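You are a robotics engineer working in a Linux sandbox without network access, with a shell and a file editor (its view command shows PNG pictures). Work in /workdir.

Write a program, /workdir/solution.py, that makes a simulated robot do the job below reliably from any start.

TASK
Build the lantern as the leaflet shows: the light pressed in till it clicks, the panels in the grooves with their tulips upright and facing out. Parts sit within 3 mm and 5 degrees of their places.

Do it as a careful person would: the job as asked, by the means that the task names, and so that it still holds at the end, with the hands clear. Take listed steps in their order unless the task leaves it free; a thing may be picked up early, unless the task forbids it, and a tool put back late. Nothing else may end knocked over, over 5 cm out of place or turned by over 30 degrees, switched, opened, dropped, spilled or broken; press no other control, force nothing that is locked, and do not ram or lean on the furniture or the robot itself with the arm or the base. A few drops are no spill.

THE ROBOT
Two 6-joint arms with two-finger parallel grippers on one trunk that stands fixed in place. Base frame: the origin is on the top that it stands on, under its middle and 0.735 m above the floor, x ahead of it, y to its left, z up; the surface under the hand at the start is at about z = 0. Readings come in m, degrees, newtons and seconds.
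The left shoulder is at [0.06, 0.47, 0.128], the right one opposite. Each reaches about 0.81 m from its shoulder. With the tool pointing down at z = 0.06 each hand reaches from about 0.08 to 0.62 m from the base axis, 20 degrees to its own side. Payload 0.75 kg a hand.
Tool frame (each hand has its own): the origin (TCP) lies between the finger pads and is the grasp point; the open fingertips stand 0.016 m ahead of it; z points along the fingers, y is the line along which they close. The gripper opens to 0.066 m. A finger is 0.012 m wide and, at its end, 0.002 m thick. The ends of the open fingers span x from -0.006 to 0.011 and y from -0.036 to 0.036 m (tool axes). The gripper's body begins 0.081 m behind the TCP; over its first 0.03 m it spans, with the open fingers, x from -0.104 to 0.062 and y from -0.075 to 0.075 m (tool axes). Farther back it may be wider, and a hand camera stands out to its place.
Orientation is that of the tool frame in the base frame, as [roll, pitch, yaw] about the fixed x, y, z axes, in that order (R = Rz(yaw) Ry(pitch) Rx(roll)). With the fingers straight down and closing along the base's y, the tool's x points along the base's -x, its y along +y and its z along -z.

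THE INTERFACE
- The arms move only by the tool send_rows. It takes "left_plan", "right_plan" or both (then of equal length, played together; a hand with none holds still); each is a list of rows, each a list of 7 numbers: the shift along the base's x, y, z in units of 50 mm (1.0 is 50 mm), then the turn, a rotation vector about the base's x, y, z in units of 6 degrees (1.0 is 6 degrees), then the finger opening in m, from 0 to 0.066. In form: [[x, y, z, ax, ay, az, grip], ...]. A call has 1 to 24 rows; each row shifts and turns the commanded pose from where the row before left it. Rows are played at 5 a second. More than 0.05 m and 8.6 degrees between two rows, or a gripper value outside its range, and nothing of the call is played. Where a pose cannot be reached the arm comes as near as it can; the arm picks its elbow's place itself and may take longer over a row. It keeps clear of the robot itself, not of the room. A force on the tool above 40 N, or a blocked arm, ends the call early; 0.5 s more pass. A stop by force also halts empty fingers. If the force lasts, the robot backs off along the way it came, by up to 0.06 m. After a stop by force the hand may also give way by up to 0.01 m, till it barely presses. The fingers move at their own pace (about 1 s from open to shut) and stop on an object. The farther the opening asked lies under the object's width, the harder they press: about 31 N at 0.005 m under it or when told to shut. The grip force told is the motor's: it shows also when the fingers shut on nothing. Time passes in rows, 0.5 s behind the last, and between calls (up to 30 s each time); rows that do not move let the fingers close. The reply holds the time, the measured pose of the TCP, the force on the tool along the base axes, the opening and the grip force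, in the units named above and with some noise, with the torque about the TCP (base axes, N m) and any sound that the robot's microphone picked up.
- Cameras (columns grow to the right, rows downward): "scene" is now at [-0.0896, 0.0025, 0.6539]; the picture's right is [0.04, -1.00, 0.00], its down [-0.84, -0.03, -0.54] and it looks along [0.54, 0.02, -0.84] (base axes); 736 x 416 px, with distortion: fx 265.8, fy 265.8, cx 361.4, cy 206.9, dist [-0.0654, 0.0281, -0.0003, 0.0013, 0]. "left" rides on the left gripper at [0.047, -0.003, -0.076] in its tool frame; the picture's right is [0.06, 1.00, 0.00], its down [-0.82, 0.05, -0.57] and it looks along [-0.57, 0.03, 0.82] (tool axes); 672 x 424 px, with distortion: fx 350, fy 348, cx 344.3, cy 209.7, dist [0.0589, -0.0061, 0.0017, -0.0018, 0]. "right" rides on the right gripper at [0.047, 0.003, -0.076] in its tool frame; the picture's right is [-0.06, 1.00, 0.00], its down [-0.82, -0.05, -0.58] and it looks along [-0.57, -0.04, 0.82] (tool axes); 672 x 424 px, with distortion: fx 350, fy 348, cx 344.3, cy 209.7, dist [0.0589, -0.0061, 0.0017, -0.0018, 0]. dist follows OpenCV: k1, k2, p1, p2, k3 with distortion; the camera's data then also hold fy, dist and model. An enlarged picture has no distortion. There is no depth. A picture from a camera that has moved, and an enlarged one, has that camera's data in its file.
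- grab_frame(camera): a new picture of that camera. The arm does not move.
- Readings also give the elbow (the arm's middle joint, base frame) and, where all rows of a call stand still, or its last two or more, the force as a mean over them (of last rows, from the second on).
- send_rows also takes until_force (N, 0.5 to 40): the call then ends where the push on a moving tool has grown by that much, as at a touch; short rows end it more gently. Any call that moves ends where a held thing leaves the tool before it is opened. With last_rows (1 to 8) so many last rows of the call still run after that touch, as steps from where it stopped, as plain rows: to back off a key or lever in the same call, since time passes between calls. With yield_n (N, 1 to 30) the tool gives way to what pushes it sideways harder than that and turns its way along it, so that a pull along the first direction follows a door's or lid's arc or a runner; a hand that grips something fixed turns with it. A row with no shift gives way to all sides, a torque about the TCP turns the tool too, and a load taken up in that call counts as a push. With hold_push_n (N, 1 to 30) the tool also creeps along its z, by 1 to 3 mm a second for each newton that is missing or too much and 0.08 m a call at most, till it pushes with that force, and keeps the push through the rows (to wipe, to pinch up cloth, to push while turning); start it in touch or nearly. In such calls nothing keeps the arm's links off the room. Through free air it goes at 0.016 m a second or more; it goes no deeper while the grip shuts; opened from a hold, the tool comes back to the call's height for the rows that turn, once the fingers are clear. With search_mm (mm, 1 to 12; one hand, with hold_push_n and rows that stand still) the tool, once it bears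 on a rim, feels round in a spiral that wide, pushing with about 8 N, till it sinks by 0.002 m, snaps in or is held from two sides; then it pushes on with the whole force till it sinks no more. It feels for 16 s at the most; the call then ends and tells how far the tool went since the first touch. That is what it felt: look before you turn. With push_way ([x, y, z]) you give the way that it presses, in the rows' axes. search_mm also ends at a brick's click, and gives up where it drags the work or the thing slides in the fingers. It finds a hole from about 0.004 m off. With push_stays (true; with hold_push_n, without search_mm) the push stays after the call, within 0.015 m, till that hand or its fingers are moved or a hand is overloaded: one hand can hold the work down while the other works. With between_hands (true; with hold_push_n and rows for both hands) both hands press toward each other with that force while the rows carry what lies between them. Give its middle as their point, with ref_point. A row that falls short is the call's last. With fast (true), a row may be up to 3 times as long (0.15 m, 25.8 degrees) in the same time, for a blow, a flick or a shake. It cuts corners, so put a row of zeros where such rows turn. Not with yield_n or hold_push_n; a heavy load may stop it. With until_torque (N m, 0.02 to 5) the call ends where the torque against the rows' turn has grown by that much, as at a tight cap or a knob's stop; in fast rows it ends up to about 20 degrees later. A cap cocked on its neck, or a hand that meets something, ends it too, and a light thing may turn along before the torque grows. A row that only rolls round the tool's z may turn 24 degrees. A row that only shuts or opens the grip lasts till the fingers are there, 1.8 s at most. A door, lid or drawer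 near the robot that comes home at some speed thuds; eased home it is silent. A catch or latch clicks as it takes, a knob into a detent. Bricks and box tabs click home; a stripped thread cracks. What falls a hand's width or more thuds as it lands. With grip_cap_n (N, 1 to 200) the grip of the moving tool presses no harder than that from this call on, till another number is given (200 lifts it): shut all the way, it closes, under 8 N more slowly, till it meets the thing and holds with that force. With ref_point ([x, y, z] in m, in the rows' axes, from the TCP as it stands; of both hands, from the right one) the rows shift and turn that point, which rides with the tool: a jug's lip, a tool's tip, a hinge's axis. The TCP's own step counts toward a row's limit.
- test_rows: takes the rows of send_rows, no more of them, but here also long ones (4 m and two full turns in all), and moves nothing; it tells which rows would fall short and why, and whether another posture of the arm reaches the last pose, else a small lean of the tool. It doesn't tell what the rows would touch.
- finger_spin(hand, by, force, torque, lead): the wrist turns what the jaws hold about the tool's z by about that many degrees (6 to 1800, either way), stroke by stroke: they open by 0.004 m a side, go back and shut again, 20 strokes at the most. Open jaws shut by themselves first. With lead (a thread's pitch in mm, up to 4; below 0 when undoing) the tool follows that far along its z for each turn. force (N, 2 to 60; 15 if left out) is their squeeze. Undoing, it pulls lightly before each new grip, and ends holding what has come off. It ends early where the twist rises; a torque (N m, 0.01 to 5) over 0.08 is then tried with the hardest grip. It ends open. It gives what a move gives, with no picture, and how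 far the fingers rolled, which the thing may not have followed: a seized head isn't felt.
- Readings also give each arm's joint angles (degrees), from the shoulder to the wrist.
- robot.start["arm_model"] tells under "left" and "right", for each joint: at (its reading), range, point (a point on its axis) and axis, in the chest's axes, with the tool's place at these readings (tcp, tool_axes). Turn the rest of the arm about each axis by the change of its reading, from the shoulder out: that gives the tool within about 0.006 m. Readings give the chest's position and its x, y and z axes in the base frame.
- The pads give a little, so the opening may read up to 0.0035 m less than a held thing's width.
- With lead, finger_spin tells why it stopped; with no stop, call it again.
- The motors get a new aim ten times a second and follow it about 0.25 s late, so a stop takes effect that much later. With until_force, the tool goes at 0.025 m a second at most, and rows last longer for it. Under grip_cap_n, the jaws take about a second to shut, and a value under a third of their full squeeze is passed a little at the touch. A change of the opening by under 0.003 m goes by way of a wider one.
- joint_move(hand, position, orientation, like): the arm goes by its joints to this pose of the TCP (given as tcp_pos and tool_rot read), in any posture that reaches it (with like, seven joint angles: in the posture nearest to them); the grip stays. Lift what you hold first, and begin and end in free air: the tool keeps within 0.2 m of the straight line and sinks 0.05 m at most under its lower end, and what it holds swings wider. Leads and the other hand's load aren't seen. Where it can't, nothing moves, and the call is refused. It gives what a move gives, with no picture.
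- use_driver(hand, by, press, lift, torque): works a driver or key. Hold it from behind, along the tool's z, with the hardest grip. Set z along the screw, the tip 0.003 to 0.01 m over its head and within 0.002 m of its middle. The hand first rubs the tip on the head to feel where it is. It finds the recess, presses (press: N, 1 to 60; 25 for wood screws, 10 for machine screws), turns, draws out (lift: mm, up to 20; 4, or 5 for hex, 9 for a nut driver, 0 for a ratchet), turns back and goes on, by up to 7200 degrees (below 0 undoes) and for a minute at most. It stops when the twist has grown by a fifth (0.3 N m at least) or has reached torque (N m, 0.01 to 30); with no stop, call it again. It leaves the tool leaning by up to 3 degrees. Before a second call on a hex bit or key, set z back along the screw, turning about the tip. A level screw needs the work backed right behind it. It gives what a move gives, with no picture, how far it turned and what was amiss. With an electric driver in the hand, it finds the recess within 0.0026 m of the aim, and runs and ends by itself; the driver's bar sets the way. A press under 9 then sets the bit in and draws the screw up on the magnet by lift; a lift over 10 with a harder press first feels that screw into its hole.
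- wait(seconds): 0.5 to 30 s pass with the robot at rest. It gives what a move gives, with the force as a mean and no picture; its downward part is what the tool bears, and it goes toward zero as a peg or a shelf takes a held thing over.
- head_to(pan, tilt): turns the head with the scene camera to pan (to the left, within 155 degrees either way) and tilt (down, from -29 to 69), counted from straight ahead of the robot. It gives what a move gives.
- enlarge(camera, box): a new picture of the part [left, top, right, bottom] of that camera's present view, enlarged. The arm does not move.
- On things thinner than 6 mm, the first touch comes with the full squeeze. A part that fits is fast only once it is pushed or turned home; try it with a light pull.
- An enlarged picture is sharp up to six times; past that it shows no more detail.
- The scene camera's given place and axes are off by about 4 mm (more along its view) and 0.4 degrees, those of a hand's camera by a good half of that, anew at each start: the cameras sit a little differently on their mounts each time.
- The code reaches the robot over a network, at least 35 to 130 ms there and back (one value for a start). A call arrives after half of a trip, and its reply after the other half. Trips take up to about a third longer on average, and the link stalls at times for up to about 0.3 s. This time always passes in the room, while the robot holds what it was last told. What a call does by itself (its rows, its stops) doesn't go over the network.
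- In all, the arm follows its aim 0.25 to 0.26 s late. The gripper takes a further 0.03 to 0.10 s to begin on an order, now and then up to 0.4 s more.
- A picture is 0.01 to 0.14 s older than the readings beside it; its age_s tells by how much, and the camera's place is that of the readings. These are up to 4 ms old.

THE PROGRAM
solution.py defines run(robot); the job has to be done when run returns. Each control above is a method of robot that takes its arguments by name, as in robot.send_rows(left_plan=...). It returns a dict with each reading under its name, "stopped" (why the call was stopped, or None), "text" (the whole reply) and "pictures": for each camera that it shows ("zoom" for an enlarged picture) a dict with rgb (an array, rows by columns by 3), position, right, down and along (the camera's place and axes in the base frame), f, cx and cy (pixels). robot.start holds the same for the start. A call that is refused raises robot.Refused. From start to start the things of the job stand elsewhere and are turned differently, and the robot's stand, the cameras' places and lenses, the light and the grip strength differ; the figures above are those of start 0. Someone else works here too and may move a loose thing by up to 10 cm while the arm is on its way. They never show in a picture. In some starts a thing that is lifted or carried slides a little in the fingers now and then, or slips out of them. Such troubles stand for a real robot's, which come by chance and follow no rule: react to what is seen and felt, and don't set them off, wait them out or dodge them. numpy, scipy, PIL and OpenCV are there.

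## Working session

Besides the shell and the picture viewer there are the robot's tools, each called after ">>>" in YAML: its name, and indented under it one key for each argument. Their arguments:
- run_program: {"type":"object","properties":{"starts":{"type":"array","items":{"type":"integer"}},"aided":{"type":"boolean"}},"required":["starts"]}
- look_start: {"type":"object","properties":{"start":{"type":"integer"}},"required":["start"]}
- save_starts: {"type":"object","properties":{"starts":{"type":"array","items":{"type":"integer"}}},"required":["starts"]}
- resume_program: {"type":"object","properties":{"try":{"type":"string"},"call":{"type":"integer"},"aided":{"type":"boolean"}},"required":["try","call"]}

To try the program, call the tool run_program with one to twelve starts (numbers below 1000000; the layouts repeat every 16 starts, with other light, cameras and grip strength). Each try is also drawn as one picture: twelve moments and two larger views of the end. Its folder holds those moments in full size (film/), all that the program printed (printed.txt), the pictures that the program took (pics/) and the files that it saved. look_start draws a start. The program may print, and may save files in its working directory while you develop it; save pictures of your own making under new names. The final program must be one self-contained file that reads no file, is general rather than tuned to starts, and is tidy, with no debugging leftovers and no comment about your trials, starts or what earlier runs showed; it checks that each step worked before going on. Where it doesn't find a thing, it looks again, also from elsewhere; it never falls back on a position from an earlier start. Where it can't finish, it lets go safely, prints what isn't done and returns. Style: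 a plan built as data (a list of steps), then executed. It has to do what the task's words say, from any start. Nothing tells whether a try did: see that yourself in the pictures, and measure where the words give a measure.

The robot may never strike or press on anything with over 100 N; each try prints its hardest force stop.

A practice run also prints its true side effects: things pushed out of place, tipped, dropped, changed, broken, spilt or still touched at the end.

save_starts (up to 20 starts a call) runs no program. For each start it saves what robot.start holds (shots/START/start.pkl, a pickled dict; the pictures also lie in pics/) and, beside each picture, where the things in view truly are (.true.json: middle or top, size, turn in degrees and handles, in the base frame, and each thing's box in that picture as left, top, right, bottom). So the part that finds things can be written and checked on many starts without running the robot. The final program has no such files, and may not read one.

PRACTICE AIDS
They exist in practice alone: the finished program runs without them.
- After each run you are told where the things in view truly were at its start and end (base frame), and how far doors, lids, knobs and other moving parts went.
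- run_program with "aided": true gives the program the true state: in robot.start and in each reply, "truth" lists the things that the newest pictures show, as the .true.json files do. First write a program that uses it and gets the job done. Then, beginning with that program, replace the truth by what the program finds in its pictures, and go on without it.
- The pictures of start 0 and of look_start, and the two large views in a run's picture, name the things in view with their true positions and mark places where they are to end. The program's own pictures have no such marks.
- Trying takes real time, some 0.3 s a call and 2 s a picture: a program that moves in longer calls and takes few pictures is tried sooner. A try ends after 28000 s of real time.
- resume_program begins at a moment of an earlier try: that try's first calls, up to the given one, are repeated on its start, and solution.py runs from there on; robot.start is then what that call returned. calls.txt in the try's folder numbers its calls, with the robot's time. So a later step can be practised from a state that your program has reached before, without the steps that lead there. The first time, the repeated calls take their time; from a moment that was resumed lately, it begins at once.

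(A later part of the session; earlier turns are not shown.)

View /workdir/runs/002_start0/film.png

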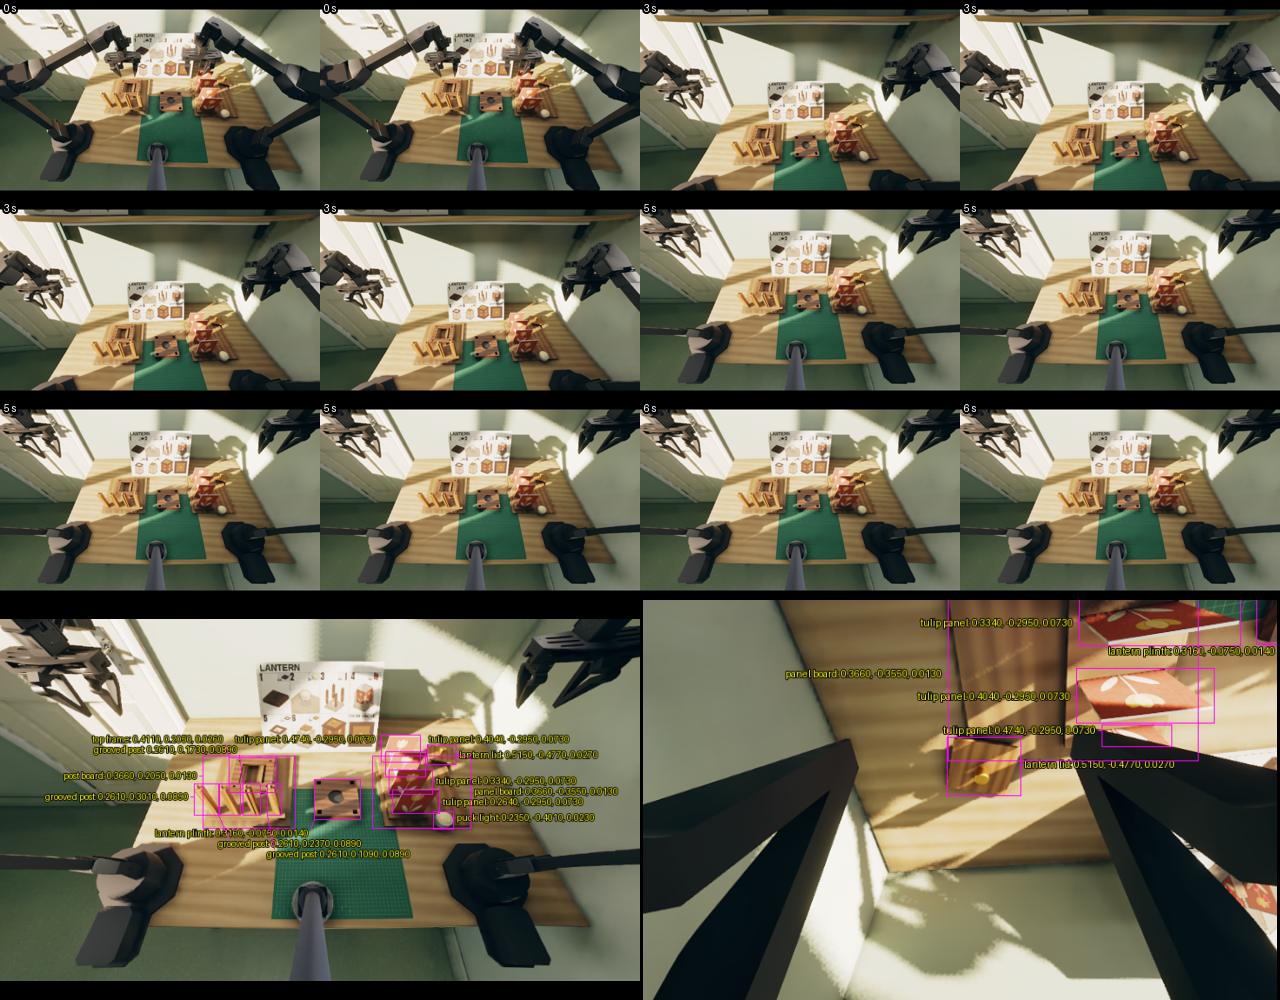

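```bash
cd /workdir; cat > mont.py <<'EOF'
import sys
from PIL import Image, ImageDraw
def mont(files,out,cols=2,scale=1.0,crop=None):
    ims=[Image.open(f).convert('RGB') for f in files]
    if crop: ims=[i.crop(crop) for i in ims]
    ims=[i.resize((int(i.width*scale),int(i.height*scale)),Image.LANCZOS) for i in ims]
    w=max(i.width for i in ims);h=max(i.height for i in ims)
    im=Image.new('RGB',(w*cols,h*((len(ims)+cols-1)//cols)))
    for k,i in enumerate(ims):
        ImageDraw.Draw(i).text((3,3),files[k].split('/')[-1],fill=(0,255,255))
        im.paste(i,((k%cols)*w,(k//cols)*h))
    im.save(out)
if __name__=='__main__':
    cols=int(sys.argv[1]);scale=float(sys.argv[2]);a=sys.argv[3:]
    crop=None
    if a[0].startswith('crop='): crop=tuple(map(int,a[0][5:].split(',')));a=a[1:]
    mont(a,'/workdir/pics/m.png',cols,scale,crop)
EOF
P=runs/002_start0/pics; python3 mont.py 4 0.85 crop=130,0,600,416 $P/005_zoom.png $P/007_zoom.png $P/009_zoom.png $P/011_zoom.png $P/006_zoom.png $P/008_zoom.png $P/010_zoom.png $P/012_zoom.png; cp pics/m.png pics/m1.png; python3 mont.py 2 1 $P/01[5-8]_zoom.png
```

```text
(no output)
```

View /workdir/pics/m1.png

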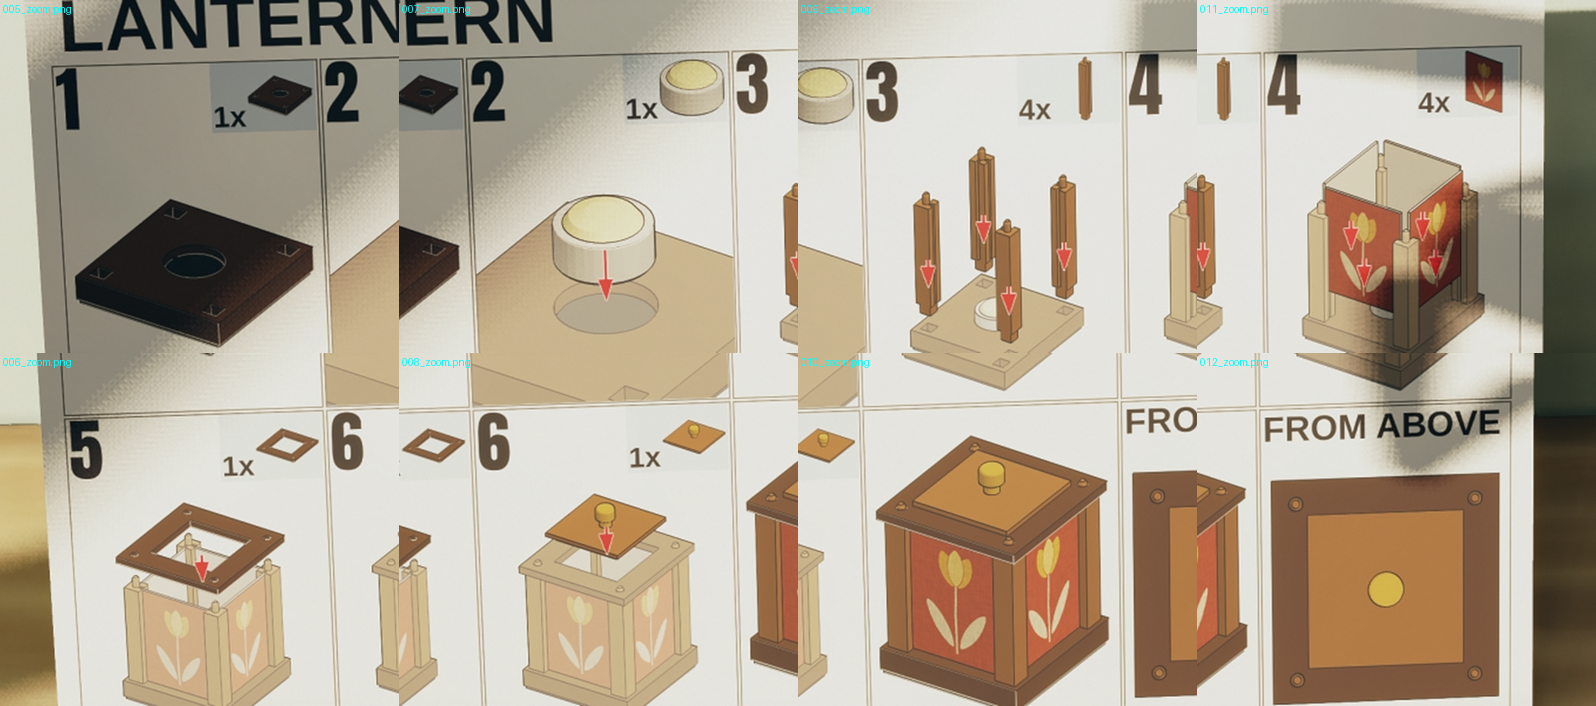

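View /workdir/pics/m.png

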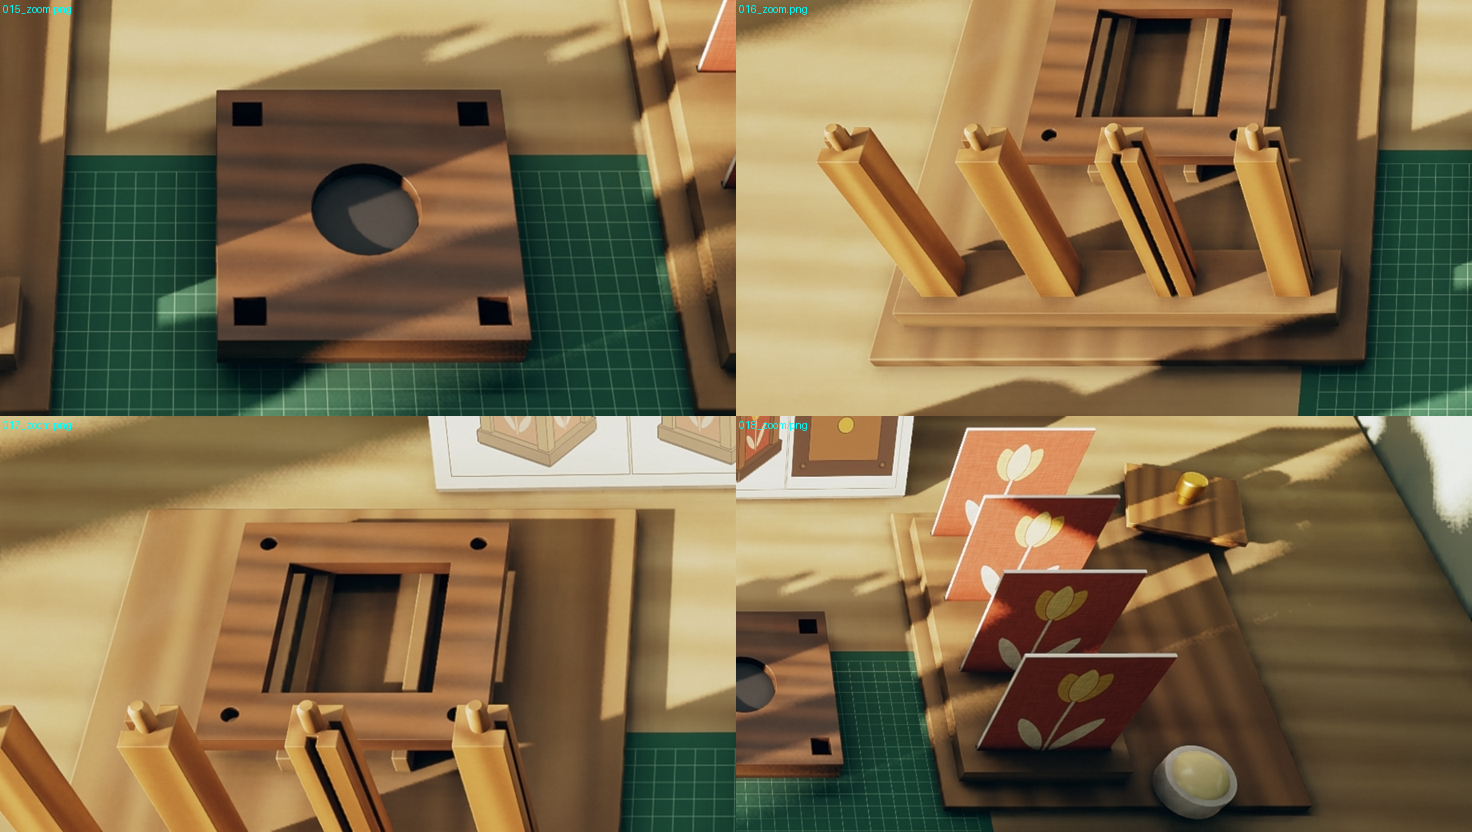

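```bash
cd /workdir; cat > solution.py <<'EOF'
import numpy as np, pickle
from scipy.spatial.transform import Rotation as Rot
def run(robot):
    st={'r':robot.start}
    log=[]
    def pose(h):
        r=st['r'];return np.array(r[h+'_tcp_pos']),Rot.from_euler('xyz',r[h+'_tool_rot'],degrees=True)
    def send(h,rows,**k):
        st['r']=r=robot.send_rows(**{h+'_plan':rows},**k);return r
    def show(h,tag):
        r=st['r'];print(tag,r['t'],r[h+'_tcp_pos'],r[h+'_tool_rot'],r[h+'_force'],r[h+'_joint angles'],r['stopped'])
    def go(h,p,yaw,g=0.066):
        R=Rot.from_euler('z',yaw,degrees=True)*Rot.from_euler('y',180,degrees=True)
        p0,R0=pose(h);d=np.array(p)-p0;w=(R*R0.inv()).as_rotvec(degrees=True)
        n=int(max(np.linalg.norm(d)/0.03,np.linalg.norm(w)/8))+1
        send(h,[[*(d/n/0.05),*(w/n/6),g]]*n);show(h,f'go {p} {yaw}')
    def pic(h):
        r=robot.grab_frame(camera=h);log.append((h,{k:v for k,v in st['r'].items() if k!='pictures'},r['pictures'][h]))
        return r
    h='right'
    go('left',[0.3,0.35,0.3],0)
    go(h,[0.28,-0.075,0.22],0)
    for i in range(3):
        send(h,[[0,0,0,0,0,0,0.066]]);show(h,'zero')
    for ax in range(3):
        for s in (1,1,1,1,1,1,-1,-1,-1,-1,-1,-1):
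            row=[0]*6+[0.066];row[ax]=s*0.02
            send(h,[row]);show(h,f'ax{ax} {s}')
    for ax in (3,5):
        for s in (1,1,1,1,-1,-1,-1,-1):
            row=[0]*6+[0.066];row[ax]=s*0.5/6
            send(h,[row]);show(h,f'ax{ax} {s}')
    st['r']=robot.wait(seconds=3);show(h,'wait')
    r=pic(h);print(r['text'],r.keys())
    for h,park in (('right',[0.3,-0.35,0.3]),('left',[0.3,0.35,0.3])):
        for yaw in (0,45,90,135,90,0,-45,-90,-135,-90,0):
            a=np.radians(yaw)
            go(h,[0.316-0.05*np.cos(a),-0.075-0.05*np.sin(a),0.2],yaw)
            pic(h)
        go(h,park,0)
    pickle.dump(log,open('log.pkl','wb'))
EOF
```

```text
(no output)
```

>>> run_program:
  starts: [0]

```text
start 0: the program ran to its end; ended at 90 s after 105 calls; force stops 0; side effects: none; picture: runs/003_start0/film.png
truly, at the start (base frame, m): lantern plinth middle [0.316, -0.075, 0.014], turned -90.0 degrees; grooved post middle [0.261, 0.301, 0.089], turned 0.0 degrees; tulip panel middle [0.264, -0.295, 0.073], turned -90.0 degrees; grooved post middle [0.261, 0.237, 0.089], turned 0.0 degrees; tulip panel middle [0.334, -0.295, 0.073], turned -90.0 degrees; grooved post middle [0.261, 0.173, 0.089], turned -180.0 degrees; tulip panel middle [0.404, -0.295, 0.073], turned -90.0 degrees; grooved post middle [0.261, 0.109, 0.089], turned -90.0 degrees; tulip panel middle [0.474, -0.295, 0.073], turned -90.0 degrees; top frame middle [0.411, 0.205, 0.026], turned -90.0 degrees; lantern lid middle [0.515, -0.477, 0.027], turned -18.0 degrees; puck light middle [0.235, -0.401, 0.023], turned 140.0 degrees; post board middle [0.366, 0.205, 0.013], turned -90.0 degrees; panel board middle [0.366, -0.355, 0.013], turned -90.0 degrees; lantern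 leaflet middle [0.629, -0.024, 0.133], turned -89.0 degrees
truly, at the end (base frame, m): lantern plinth middle [0.316, -0.075, 0.014], turned -90.0 degrees; grooved post middle [0.261, 0.301, 0.089], turned 0.0 degrees; tulip panel middle [0.264, -0.295, 0.073], turned -90.0 degrees; grooved post middle [0.261, 0.237, 0.089], turned 0.0 degrees; tulip panel middle [0.334, -0.295, 0.073], turned -90.0 degrees; grooved post middle [0.261, 0.173, 0.089], turned -180.0 degrees; tulip panel middle [0.404, -0.295, 0.073], turned -90.0 degrees; grooved post middle [0.261, 0.109, 0.089], turned -90.0 degrees; tulip panel middle [0.474, -0.295, 0.073], turned -90.0 degrees; top frame middle [0.411, 0.205, 0.026], turned -90.0 degrees; lantern lid middle [0.515, -0.477, 0.027], turned -18.0 degrees; puck light middle [0.235, -0.401, 0.023], turned 140.0 degrees; panel board middle [0.366, -0.355, 0.013], turned -90.0 degrees; post board middle [0.366, 0.205, 0.013], turned -90.0 degrees
3, 5.6, -0.6] [59.3, 35.7, 0.0, 44.0, 0.6, 101.3, 152.4] None
go [np.float64(0.266), np.float64(-0.075), 0.2] 0 71.5 [0.2669, -0.0751, 0.2049] [-179.3, -2.9, 179.9] [5.7, 10.6, 2.9] [61.4, 18.8, 0.0, 69.0, 2.2, 94.2, 61.6] None
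go [0.3, -0.35, 0.3] 0 74.1 [0.2969, -0.3475, 0.3102] [178.9, -0.4, -179.4] [3.0, 2.4, 2.2] [26.4, -15.6, 0.0, 90.8, 1.3, 104.8, 26.1] None
go [np.float64(0.266), np.float64(-0.075), 0.2] 0 77.5 [0.2721, -0.0225, 0.2087] [179.8, 0.2, -180.0] [-2.0, 6.6, -0.8] [66.8, 48.9, 0.0, 15.9, -0.3, 115.4, 66.6] None
go [np.float64(0.28064466094067264), np.float64(-0.11035533905932737), 0.2] 45 78.4 [0.273, -0.0219, 0.2058] [179.2, 0.3, -179.0] [-3.2, 5.9, -0.2] [66.8, 49.5, 0.0, 15.3, -0.6, 115.8, 67.5] None
go [np.float64(0.316), np.float64(-0.125), 0.2] 90 79.2 [0.2741, -0.0246, 0.1983] [179.1, 0.3, -177.7] [3.5, -5.9, 1.1] [66.8, 49.7, 0.0, 16.4, -0.6, 114.6, 68.8] None
go [np.float64(0.35135533905932737), np.float64(-0.11035533905932737), 0.2] 135 80.3 [0.2731, -0.0231, 0.2041] [179.3, 0.4, -176.2] [-1.8, 4.6, -1.1] [66.8, 50.4, 0.0, 13.8, -0.6, 116.4, 70.3] None
go [np.float64(0.316), np.float64(-0.125), 0.2] 90 81.1 [0.2732, -0.0236, 0.2041] [179.4, 0.4, -175.3] [0.1, 3.4, 0.8] [66.8, 50.8, 0.0, 13.0, -0.6, 116.6, 71.2] None
go [np.float64(0.266), np.float64(-0.075), 0.2] 0 82.0 [0.2733, -0.0238, 0.2041] [179.4, 0.4, -175.2] [-0.5, 3.0, 0.9] [66.8, 50.8, 0.0, 13.0, -0.6, 116.6, 71.3] None
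go [np.float64(0.28064466094067264), np.float64(-0.03964466094067262), 0.2] -45 83.1 [0.2747, -0.0279, 0.19] [178.7, 0.0, 178.0] [2.2, -5.7, -1.9] [66.9, 51.9, 0.0, 13.9, -0.6, 115.5, 64.6] None
go [np.float64(0.316), np.float64(-0.024999999999999994), 0.2] -90 84.1 [0.2728, -0.0263, 0.196] [179.3, -0.5, 166.5] [-2.1, 2.2, -0.7] [66.8, 50.9, 0.0, 14.5, 0.1, 115.5, 53.2] None
go [np.float64(0.35135533905932737), np.float64(-0.039644660940672614), 0.2] -135 85.2 [0.2774, -0.0261, 0.1941] [179.6, -0.7, 159.3] [-0.3, -1.8, -0.8] [66.2, 51.2, 0.0, 14.4, 0.3, 115.2, 45.6] None
go [np.float64(0.316), np.float64(-0.024999999999999994), 0.2] -90 86.2 [0.2825, -0.0222, 0.1982] [-179.8, -0.8, 147.4] [-2.8, 3.9, 0.0] [65.4, 51.3, 0.0, 13.3, 0.7, 116.0, 33.1] None
go [np.float64(0.266), np.float64(-0.075), 0.2] 0 87.1 [0.2834, -0.0234, 0.1999] [-179.5, -0.3, 148.5] [-0.8, 2.8, 0.1] [65.4, 51.5, 0.0, 12.6, 0.7, 115.9, 34.2] None
go [0.3, 0.35, 0.3] 0 90.5 [0.3025, 0.3461, 0.3039] [-179.7, 0.5, -179.7] [4.5, -3.0, 4.7] [27.0, -15.2, 0.0, 91.6, 0.1, 103.1, 27.3] None
```

```bash
cd /workdir; sed -E 's/np.float64\((-?[0-9]\.[0-9]{1,3})[0-9]*\)/\1/g; s/ None//; s/, /,/g' runs/003_start0/printed.txt | head -72 | cut -c1-170
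```

```text
go [0.3,0.35,0.3] 0 2.0 [0.3007,0.3463,0.3051] [-179.4,0.0,-179.9] [5.2,-3.2,4.6] [26.8,-15.2,0.0,91.4,0.6,103.6,27.0]
go [0.28,-0.075,0.22] 0 3.4 [0.2784,-0.0788,0.2183] [-179.6,0.1,-179.6] [-4.3,-9.0,-3.9] [60.9,18.2,0.0,67.3,-0.2,94.9,60.4]
zero 4.2 [0.2791,-0.0782,0.2181] [-179.6,0.1,-179.6] [-3.9,-9.3,-2.8] [60.9,18.3,0.0,67.1,-0.3,94.8,60.5]
zero 4.9 [0.2791,-0.0781,0.2181] [-179.6,0.2,-179.6] [-4.5,-8.5,-2.9] [60.9,18.3,0.0,67.1,-0.3,94.8,60.5]
zero 5.7 [0.2791,-0.078,0.2182] [-179.6,0.2,-179.6] [-3.7,-8.5,-3.7] [60.9,18.3,0.0,67.1,-0.3,94.8,60.5]
ax0 1 6.5 [0.2799,-0.0769,0.2185] [-179.7,0.2,-179.6] [-4.5,-8.6,-4.5] [60.9,18.5,0.0,66.7,-0.3,94.9,60.5]
ax0 1 7.3 [0.28,-0.0768,0.2186] [-179.8,0.2,-179.6] [-2.5,-4.1,-1.5] [60.9,18.5,0.0,66.7,-0.3,94.9,60.5]
ax0 1 8.1 [0.2801,-0.0767,0.2186] [-179.8,0.2,-179.6] [-5.0,-8.0,-3.2] [60.9,18.6,0.0,66.7,-0.3,94.9,60.5]
ax0 1 8.8 [0.2805,-0.076,0.2191] [-179.7,0.2,-179.7] [-4.0,-7.1,-3.3] [60.9,18.8,0.0,66.2,-0.3,95.1,60.5]
ax0 1 9.6 [0.2805,-0.076,0.2186] [-179.7,0.2,-179.7] [-5.6,-8.9,-3.6] [60.9,18.9,0.0,66.2,-0.3,95.1,60.5]
ax0 1 10.4 [0.2822,-0.0762,0.2191] [-179.7,0.2,-179.9] [-5.7,-8.6,-4.3] [60.7,18.9,0.0,66.0,-0.3,95.2,60.5]
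ax0 -1 11.2 [0.2822,-0.0762,0.2195] [-179.7,0.2,-179.9] [-5.9,-9.2,-4.7] [60.7,19.0,0.0,65.9,-0.3,95.3,60.5]
ax0 -1 11.9 [0.2824,-0.0759,0.2196] [-179.8,0.3,-179.9] [-0.3,-1.4,-0.2] [60.7,19.0,0.0,65.9,-0.3,95.2,60.5]
ax0 -1 12.7 [0.2824,-0.0758,0.2195] [-179.8,0.3,-179.9] [-0.4,-0.6,0.3] [60.7,19.0,0.0,65.9,-0.3,95.2,60.5]
ax0 -1 13.5 [0.2824,-0.0758,0.2195] [-179.8,0.3,-179.9] [-0.1,-1.2,0.2] [60.7,19.0,0.0,65.9,-0.3,95.2,60.5]
ax0 -1 14.3 [0.2828,-0.0756,0.2193] [-179.9,0.3,-179.9] [2.3,3.7,4.1] [60.7,19.0,0.0,65.9,-0.3,95.1,60.5]
ax0 -1 15.1 [0.2818,-0.0759,0.2177] [-179.7,0.2,-179.8] [3.9,5.9,4.1] [60.8,19.0,0.0,66.2,-0.3,95.0,60.5]
ax1 1 15.8 [0.2817,-0.076,0.2176] [-179.7,0.2,-179.8] [1.6,0.9,1.2] [60.8,19.0,0.0,66.2,-0.3,95.0,60.5]
ax1 1 16.6 [0.2813,-0.0758,0.2178] [-179.7,0.2,-179.8] [-1.0,-3.1,-1.7] [60.8,19.0,0.0,66.2,-0.3,95.0,60.6]
ax1 1 17.4 [0.2808,-0.0756,0.2182] [-179.6,0.2,-179.9] [-4.4,-9.0,-4.2] [60.9,19.0,0.0,66.1,-0.3,95.2,60.7]
ax1 1 18.2 [0.2799,-0.0749,0.2199] [-179.7,0.2,-179.8] [-3.9,-9.4,-4.8] [61.0,19.0,0.0,65.8,-0.3,95.4,60.8]
ax1 1 19.1 [0.28,-0.0738,0.2193] [-179.7,0.2,-179.8] [-4.4,-9.7,-4.1] [61.1,19.2,0.0,65.6,-0.3,95.4,60.9]
ax1 1 19.8 [0.28,-0.0729,0.2193] [-179.7,0.2,-179.9] [-3.8,-9.0,-4.5] [61.1,19.5,0.0,65.2,-0.3,95.5,60.9]
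ax1 -1 20.6 [0.2795,-0.0724,0.2197] [-179.7,0.2,-179.8] [-4.4,-9.7,-4.3] [61.2,19.5,0.0,65.1,-0.3,95.6,61.0]
ax1 -1 21.4 [0.28,-0.072,0.2195] [-179.8,0.3,-179.8] [1.0,2.7,3.1] [61.2,19.5,0.0,65.1,-0.3,95.5,61.0]
ax1 -1 22.2 [0.2801,-0.0719,0.2191] [-179.8,0.3,-179.8] [2.2,4.5,2.4] [61.2,19.5,0.0,65.2,-0.3,95.4,61.0]
ax1 -1 23.0 [0.28,-0.072,0.2181] [-179.8,0.3,-179.8] [3.2,5.8,2.9] [61.2,19.5,0.0,65.3,-0.3,95.3,61.0]
ax1 -1 23.7 [0.2798,-0.0724,0.2175] [-179.6,0.2,-179.8] [4.0,7.2,4.3] [61.2,19.5,0.0,65.5,-0.3,95.2,61.0]
ax1 -1 24.5 [0.2793,-0.0733,0.2149] [-179.3,0.0,-179.8] [5.0,9.4,3.2] [61.2,19.5,0.0,66.0,-0.3,95.1,61.0]
ax2 1 25.3 [0.2793,-0.0734,0.2147] [-179.3,0.0,-179.8] [4.9,8.9,2.2] [61.2,19.5,0.0,66.1,-0.3,95.1,61.0]
ax2 1 26.1 [0.2788,-0.0741,0.2149] [-179.1,-0.1,-179.8] [2.1,4.0,-0.3] [61.2,19.4,0.0,66.1,-0.3,95.3,61.0]
ax2 1 26.9 [0.2783,-0.0751,0.215] [-178.9,-0.2,-179.8] [0.4,0.7,-3.8] [61.2,19.4,0.0,66.1,-0.3,95.6,61.0]
ax2 1 27.6 [0.2782,-0.0756,0.2156] [-178.8,-0.2,-179.8] [-0.9,-2.0,-4.8] [61.2,19.4,0.0,66.0,-0.3,95.8,61.0]
ax2 1 28.4 [0.2783,-0.0754,0.2167] [-178.8,-0.2,-179.8] [-1.9,-0.7,-3.1] [61.2,19.4,0.0,65.8,-0.3,95.9,61.0]
ax2 1 29.2 [0.2785,-0.0749,0.2191] [-179.0,-0.1,-179.8] [-2.1,-3.4,-4.5] [61.2,19.4,0.0,65.3,-0.3,96.2,61.0]
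ax2 -1 30.0 [0.2786,-0.0748,0.2193] [-179.1,-0.1,-179.8] [0.7,1.9,-0.3] [61.2,19.4,0.0,65.3,-0.3,96.2,61.0]
ax2 -1 30.8 [0.2788,-0.0744,0.2193] [-179.2,0.0,-179.8] [1.8,3.8,0.4] [61.2,19.4,0.0,65.3,-0.3,96.0,61.0]
ax2 -1 31.5 [0.2793,-0.074,0.2193] [-179.4,0.1,-179.8] [4.1,7.9,2.2] [61.2,19.4,0.0,65.3,-0.3,95.8,61.0]
ax2 -1 32.3 [0.2795,-0.0737,0.2192] [-179.5,0.1,-179.8] [2.5,6.4,2.2] [61.2,19.4,0.0,65.3,-0.3,95.7,61.0]
ax2 -1 33.1 [0.2795,-0.0734,0.2175] [-179.5,0.2,-179.8] [3.3,8.1,3.3] [61.2,19.4,0.0,65.7,-0.3,95.3,61.0]
ax2 -1 33.9 [0.2793,-0.0736,0.2149] [-179.4,0.1,-179.8] [4.2,8.0,3.9] [61.2,19.4,0.0,66.1,-0.3,95.0,61.0]
ax3 1 34.6 [0.2794,-0.0729,0.2124] [-179.7,0.1,-179.8] [5.1,10.7,4.5] [61.2,19.3,0.0,66.8,-0.2,94.2,61.0]
ax3 1 35.4 [0.2789,-0.0729,0.2126] [-179.9,0.1,-179.8] [5.5,10.8,3.9] [61.2,19.1,0.0,67.1,-0.1,93.9,61.0]
ax3 1 36.2 [0.2784,-0.0726,0.2132] [179.3,0.2,-179.9] [5.5,9.4,2.8] [61.1,18.5,0.0,67.8,0.2,93.0,60.9]
ax3 1 37.0 [0.2786,-0.0722,0.2136] [179.0,0.2,-179.9] [5.3,10.1,4.3] [61.1,18.4,0.0,67.9,0.4,92.8,60.9]
ax3 -1 37.8 [0.2786,-0.0735,0.2137] [179.1,-0.2,180.0] [2.1,5.5,1.5] [60.9,18.4,0.0,67.9,0.6,93.0,60.9]
ax3 -1 38.5 [0.2783,-0.0756,0.2137] [179.7,-0.3,180.0] [-2.3,-2.1,-3.4] [60.9,18.4,0.0,67.9,0.4,93.6,60.9]
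ax3 -1 39.3 [0.2781,-0.0774,0.2161] [-179.9,-0.2,180.0] [-2.6,-6.0,-3.9] [60.9,18.4,0.0,67.4,0.2,94.5,60.9]
ax3 -1 40.1 [0.2788,-0.0776,0.2183] [-179.7,0.0,180.0] [-3.9,-8.1,-4.2] [60.9,18.4,0.0,67.0,-0.1,94.9,60.9]
ax5 1 40.9 [0.2792,-0.0781,0.2183] [-179.7,0.1,179.9] [-4.4,-7.2,-4.1] [60.9,18.4,0.0,67.0,-0.2,94.9,60.9]
ax5 1 41.9 [0.2792,-0.0779,0.2188] [-179.7,0.1,-179.5] [-0.7,-2.9,0.4] [60.9,18.4,0.0,66.9,-0.2,94.9,60.3]
ax5 1 42.6 [0.2798,-0.0764,0.2188] [-180.0,0.3,-178.9] [-1.0,-0.3,-0.2] [60.9,18.4,0.0,66.9,-0.2,94.6,59.8]
ax5 1 43.4 [0.2795,-0.0771,0.2187] [-179.9,0.1,-178.3] [-3.5,-5.6,-2.3] [60.9,18.4,0.0,66.9,-0.1,94.8,59.2]
ax5 -1 44.2 [0.2791,-0.0776,0.2187] [-179.7,0.0,-178.3] [-3.1,-6.6,-2.7] [60.9,18.4,0.0,66.9,-0.1,95.0,59.2]
ax5 -1 45.0 [0.2796,-0.0783,0.219] [-179.6,0.2,-178.6] [-3.7,-8.8,-4.7] [60.9,18.4,0.0,66.8,-0.3,95.0,59.5]
ax5 -1 45.9 [0.2792,-0.0773,0.219] [-179.8,0.1,-178.9] [-0.2,-1.1,-0.4] [60.9,18.4,0.0,66.8,-0.1,94.9,59.8]
ax5 -1 46.6 [0.2794,-0.0776,0.2188] [-179.6,0.1,-179.8] [-4.3,-7.9,-2.8] [60.9,18.4,0.0,66.8,-0.2,95.0,60.7]
wait 50.2 [0.2795,-0.0772,0.219] [-179.7,0.1,-179.9] [-3.0,-7.0,-2.1] [60.9,18.5,0.0,66.7,-0.2,95.1,60.7]
taken dict_keys(['stopped','text','taken','pictures'])
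go [0.266,-0.075,0.2] 0 51.1 [0.2686,-0.0717,0.1948] [-179.4,-0.3,-179.7] [4.7,9.6,1.3] [62.4,18.5,0.0,71.3,0.0,90.8,62.0]
go [0.280,-0.110,0.2] 45 52.9 [0.2765,-0.1097,0.2011] [179.0,-0.6,-135.4] [4.7,10.3,2.3] [58.4,12.2,0.0,79.2,1.2,88.9,13.8]
go [0.316,-0.125,0.2] 90 54.8 [0.3143,-0.1275,0.205] [178.3,0.4,-90.3] [-5.2,-6.2,-3.8] [52.6,13.7,0.0,76.4,1.6,90.6,-37.1]
go [0.351,-0.110,0.2] 135 56.6 [0.3507,-0.1096,0.1996] [179.5,1.2,-44.7] [-7.4,-7.3,-3.7] [50.6,21.3,0.0,66.1,1.1,92.9,-84.7]
go [0.316,-0.125,0.2] 90 58.5 [0.3214,-0.1249,0.1949] [-179.8,-1.5,-89.6] [7.2,8.7,2.8] [53.3,15.4,0.0,75.9,-1.0,89.8,-37.2]
go [0.266,-0.075,0.2] 0 61.6 [0.2658,-0.078,0.205] [-177.4,0.8,179.9] [-4.2,-9.5,-3.7] [63.2,18.1,0.0,70.1,-1.9,93.8,63.2]
go [0.280,-0.039,0.2] -45 63.4 [0.281,-0.0397,0.2003] [180.0,1.1,135.1] [-4.7,-10.6,-4.6] [63.3,26.3,0.0,58.2,-1.1,95.9,108.0]
go [0.316,-0.024,0.2] -90 65.3 [0.3112,-0.0216,0.1988] [179.4,0.8,90.6] [-5.9,-11.0,-4.5] [61.1,35.1,0.0,43.6,-0.9,101.7,150.3]
go [0.351,-0.039,0.2] -135 66.9 [0.3389,-0.0317,0.2001] [179.0,0.5,64.4] [-8.1,-13.0,-5.1] [57.9,37.2,0.0,39.6,-1.0,103.6,173.2]
go [0.316,-0.024,0.2] -90 68.4 [0.3214,-0.0263,0.1908] [-179.0,0.7,86.9] [2.3,5.6,-0.6] [59.3,35.7,0.0,44.0,0.6,101.3,152.4]
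go [0.266,-0.075,0.2] 0 71.5 [0.2669,-0.0751,0.2049] [-179.3,-2.9,179.9] [5.7,10.6,2.9] [61.4,18.8,0.0,69.0,2.2,94.2,61.6]
go [0.3,-0.35,0.3] 0 74.1 [0.2969,-0.3475,0.3102] [178.9,-0.4,-179.4] [3.0,2.4,2.2] [26.4,-15.6,0.0,90.8,1.3,104.8,26.1]
go [0.266,-0.075,0.2] 0 77.5 [0.2721,-0.0225,0.2087] [179.8,0.2,-180.0] [-2.0,6.6,-0.8] [66.8,48.9,0.0,15.9,-0.3,115.4,66.6]
```

```bash
cd /workdir; python3 mont.py 3 0.7 $(ls runs/003_start0/pics/*_right.png | sed -n '2,5p;9,10p'); ls runs/003_start0/
```

```text
calls.txt
film
film.png
log.pkl
pics
printed.txt
solution.py
```

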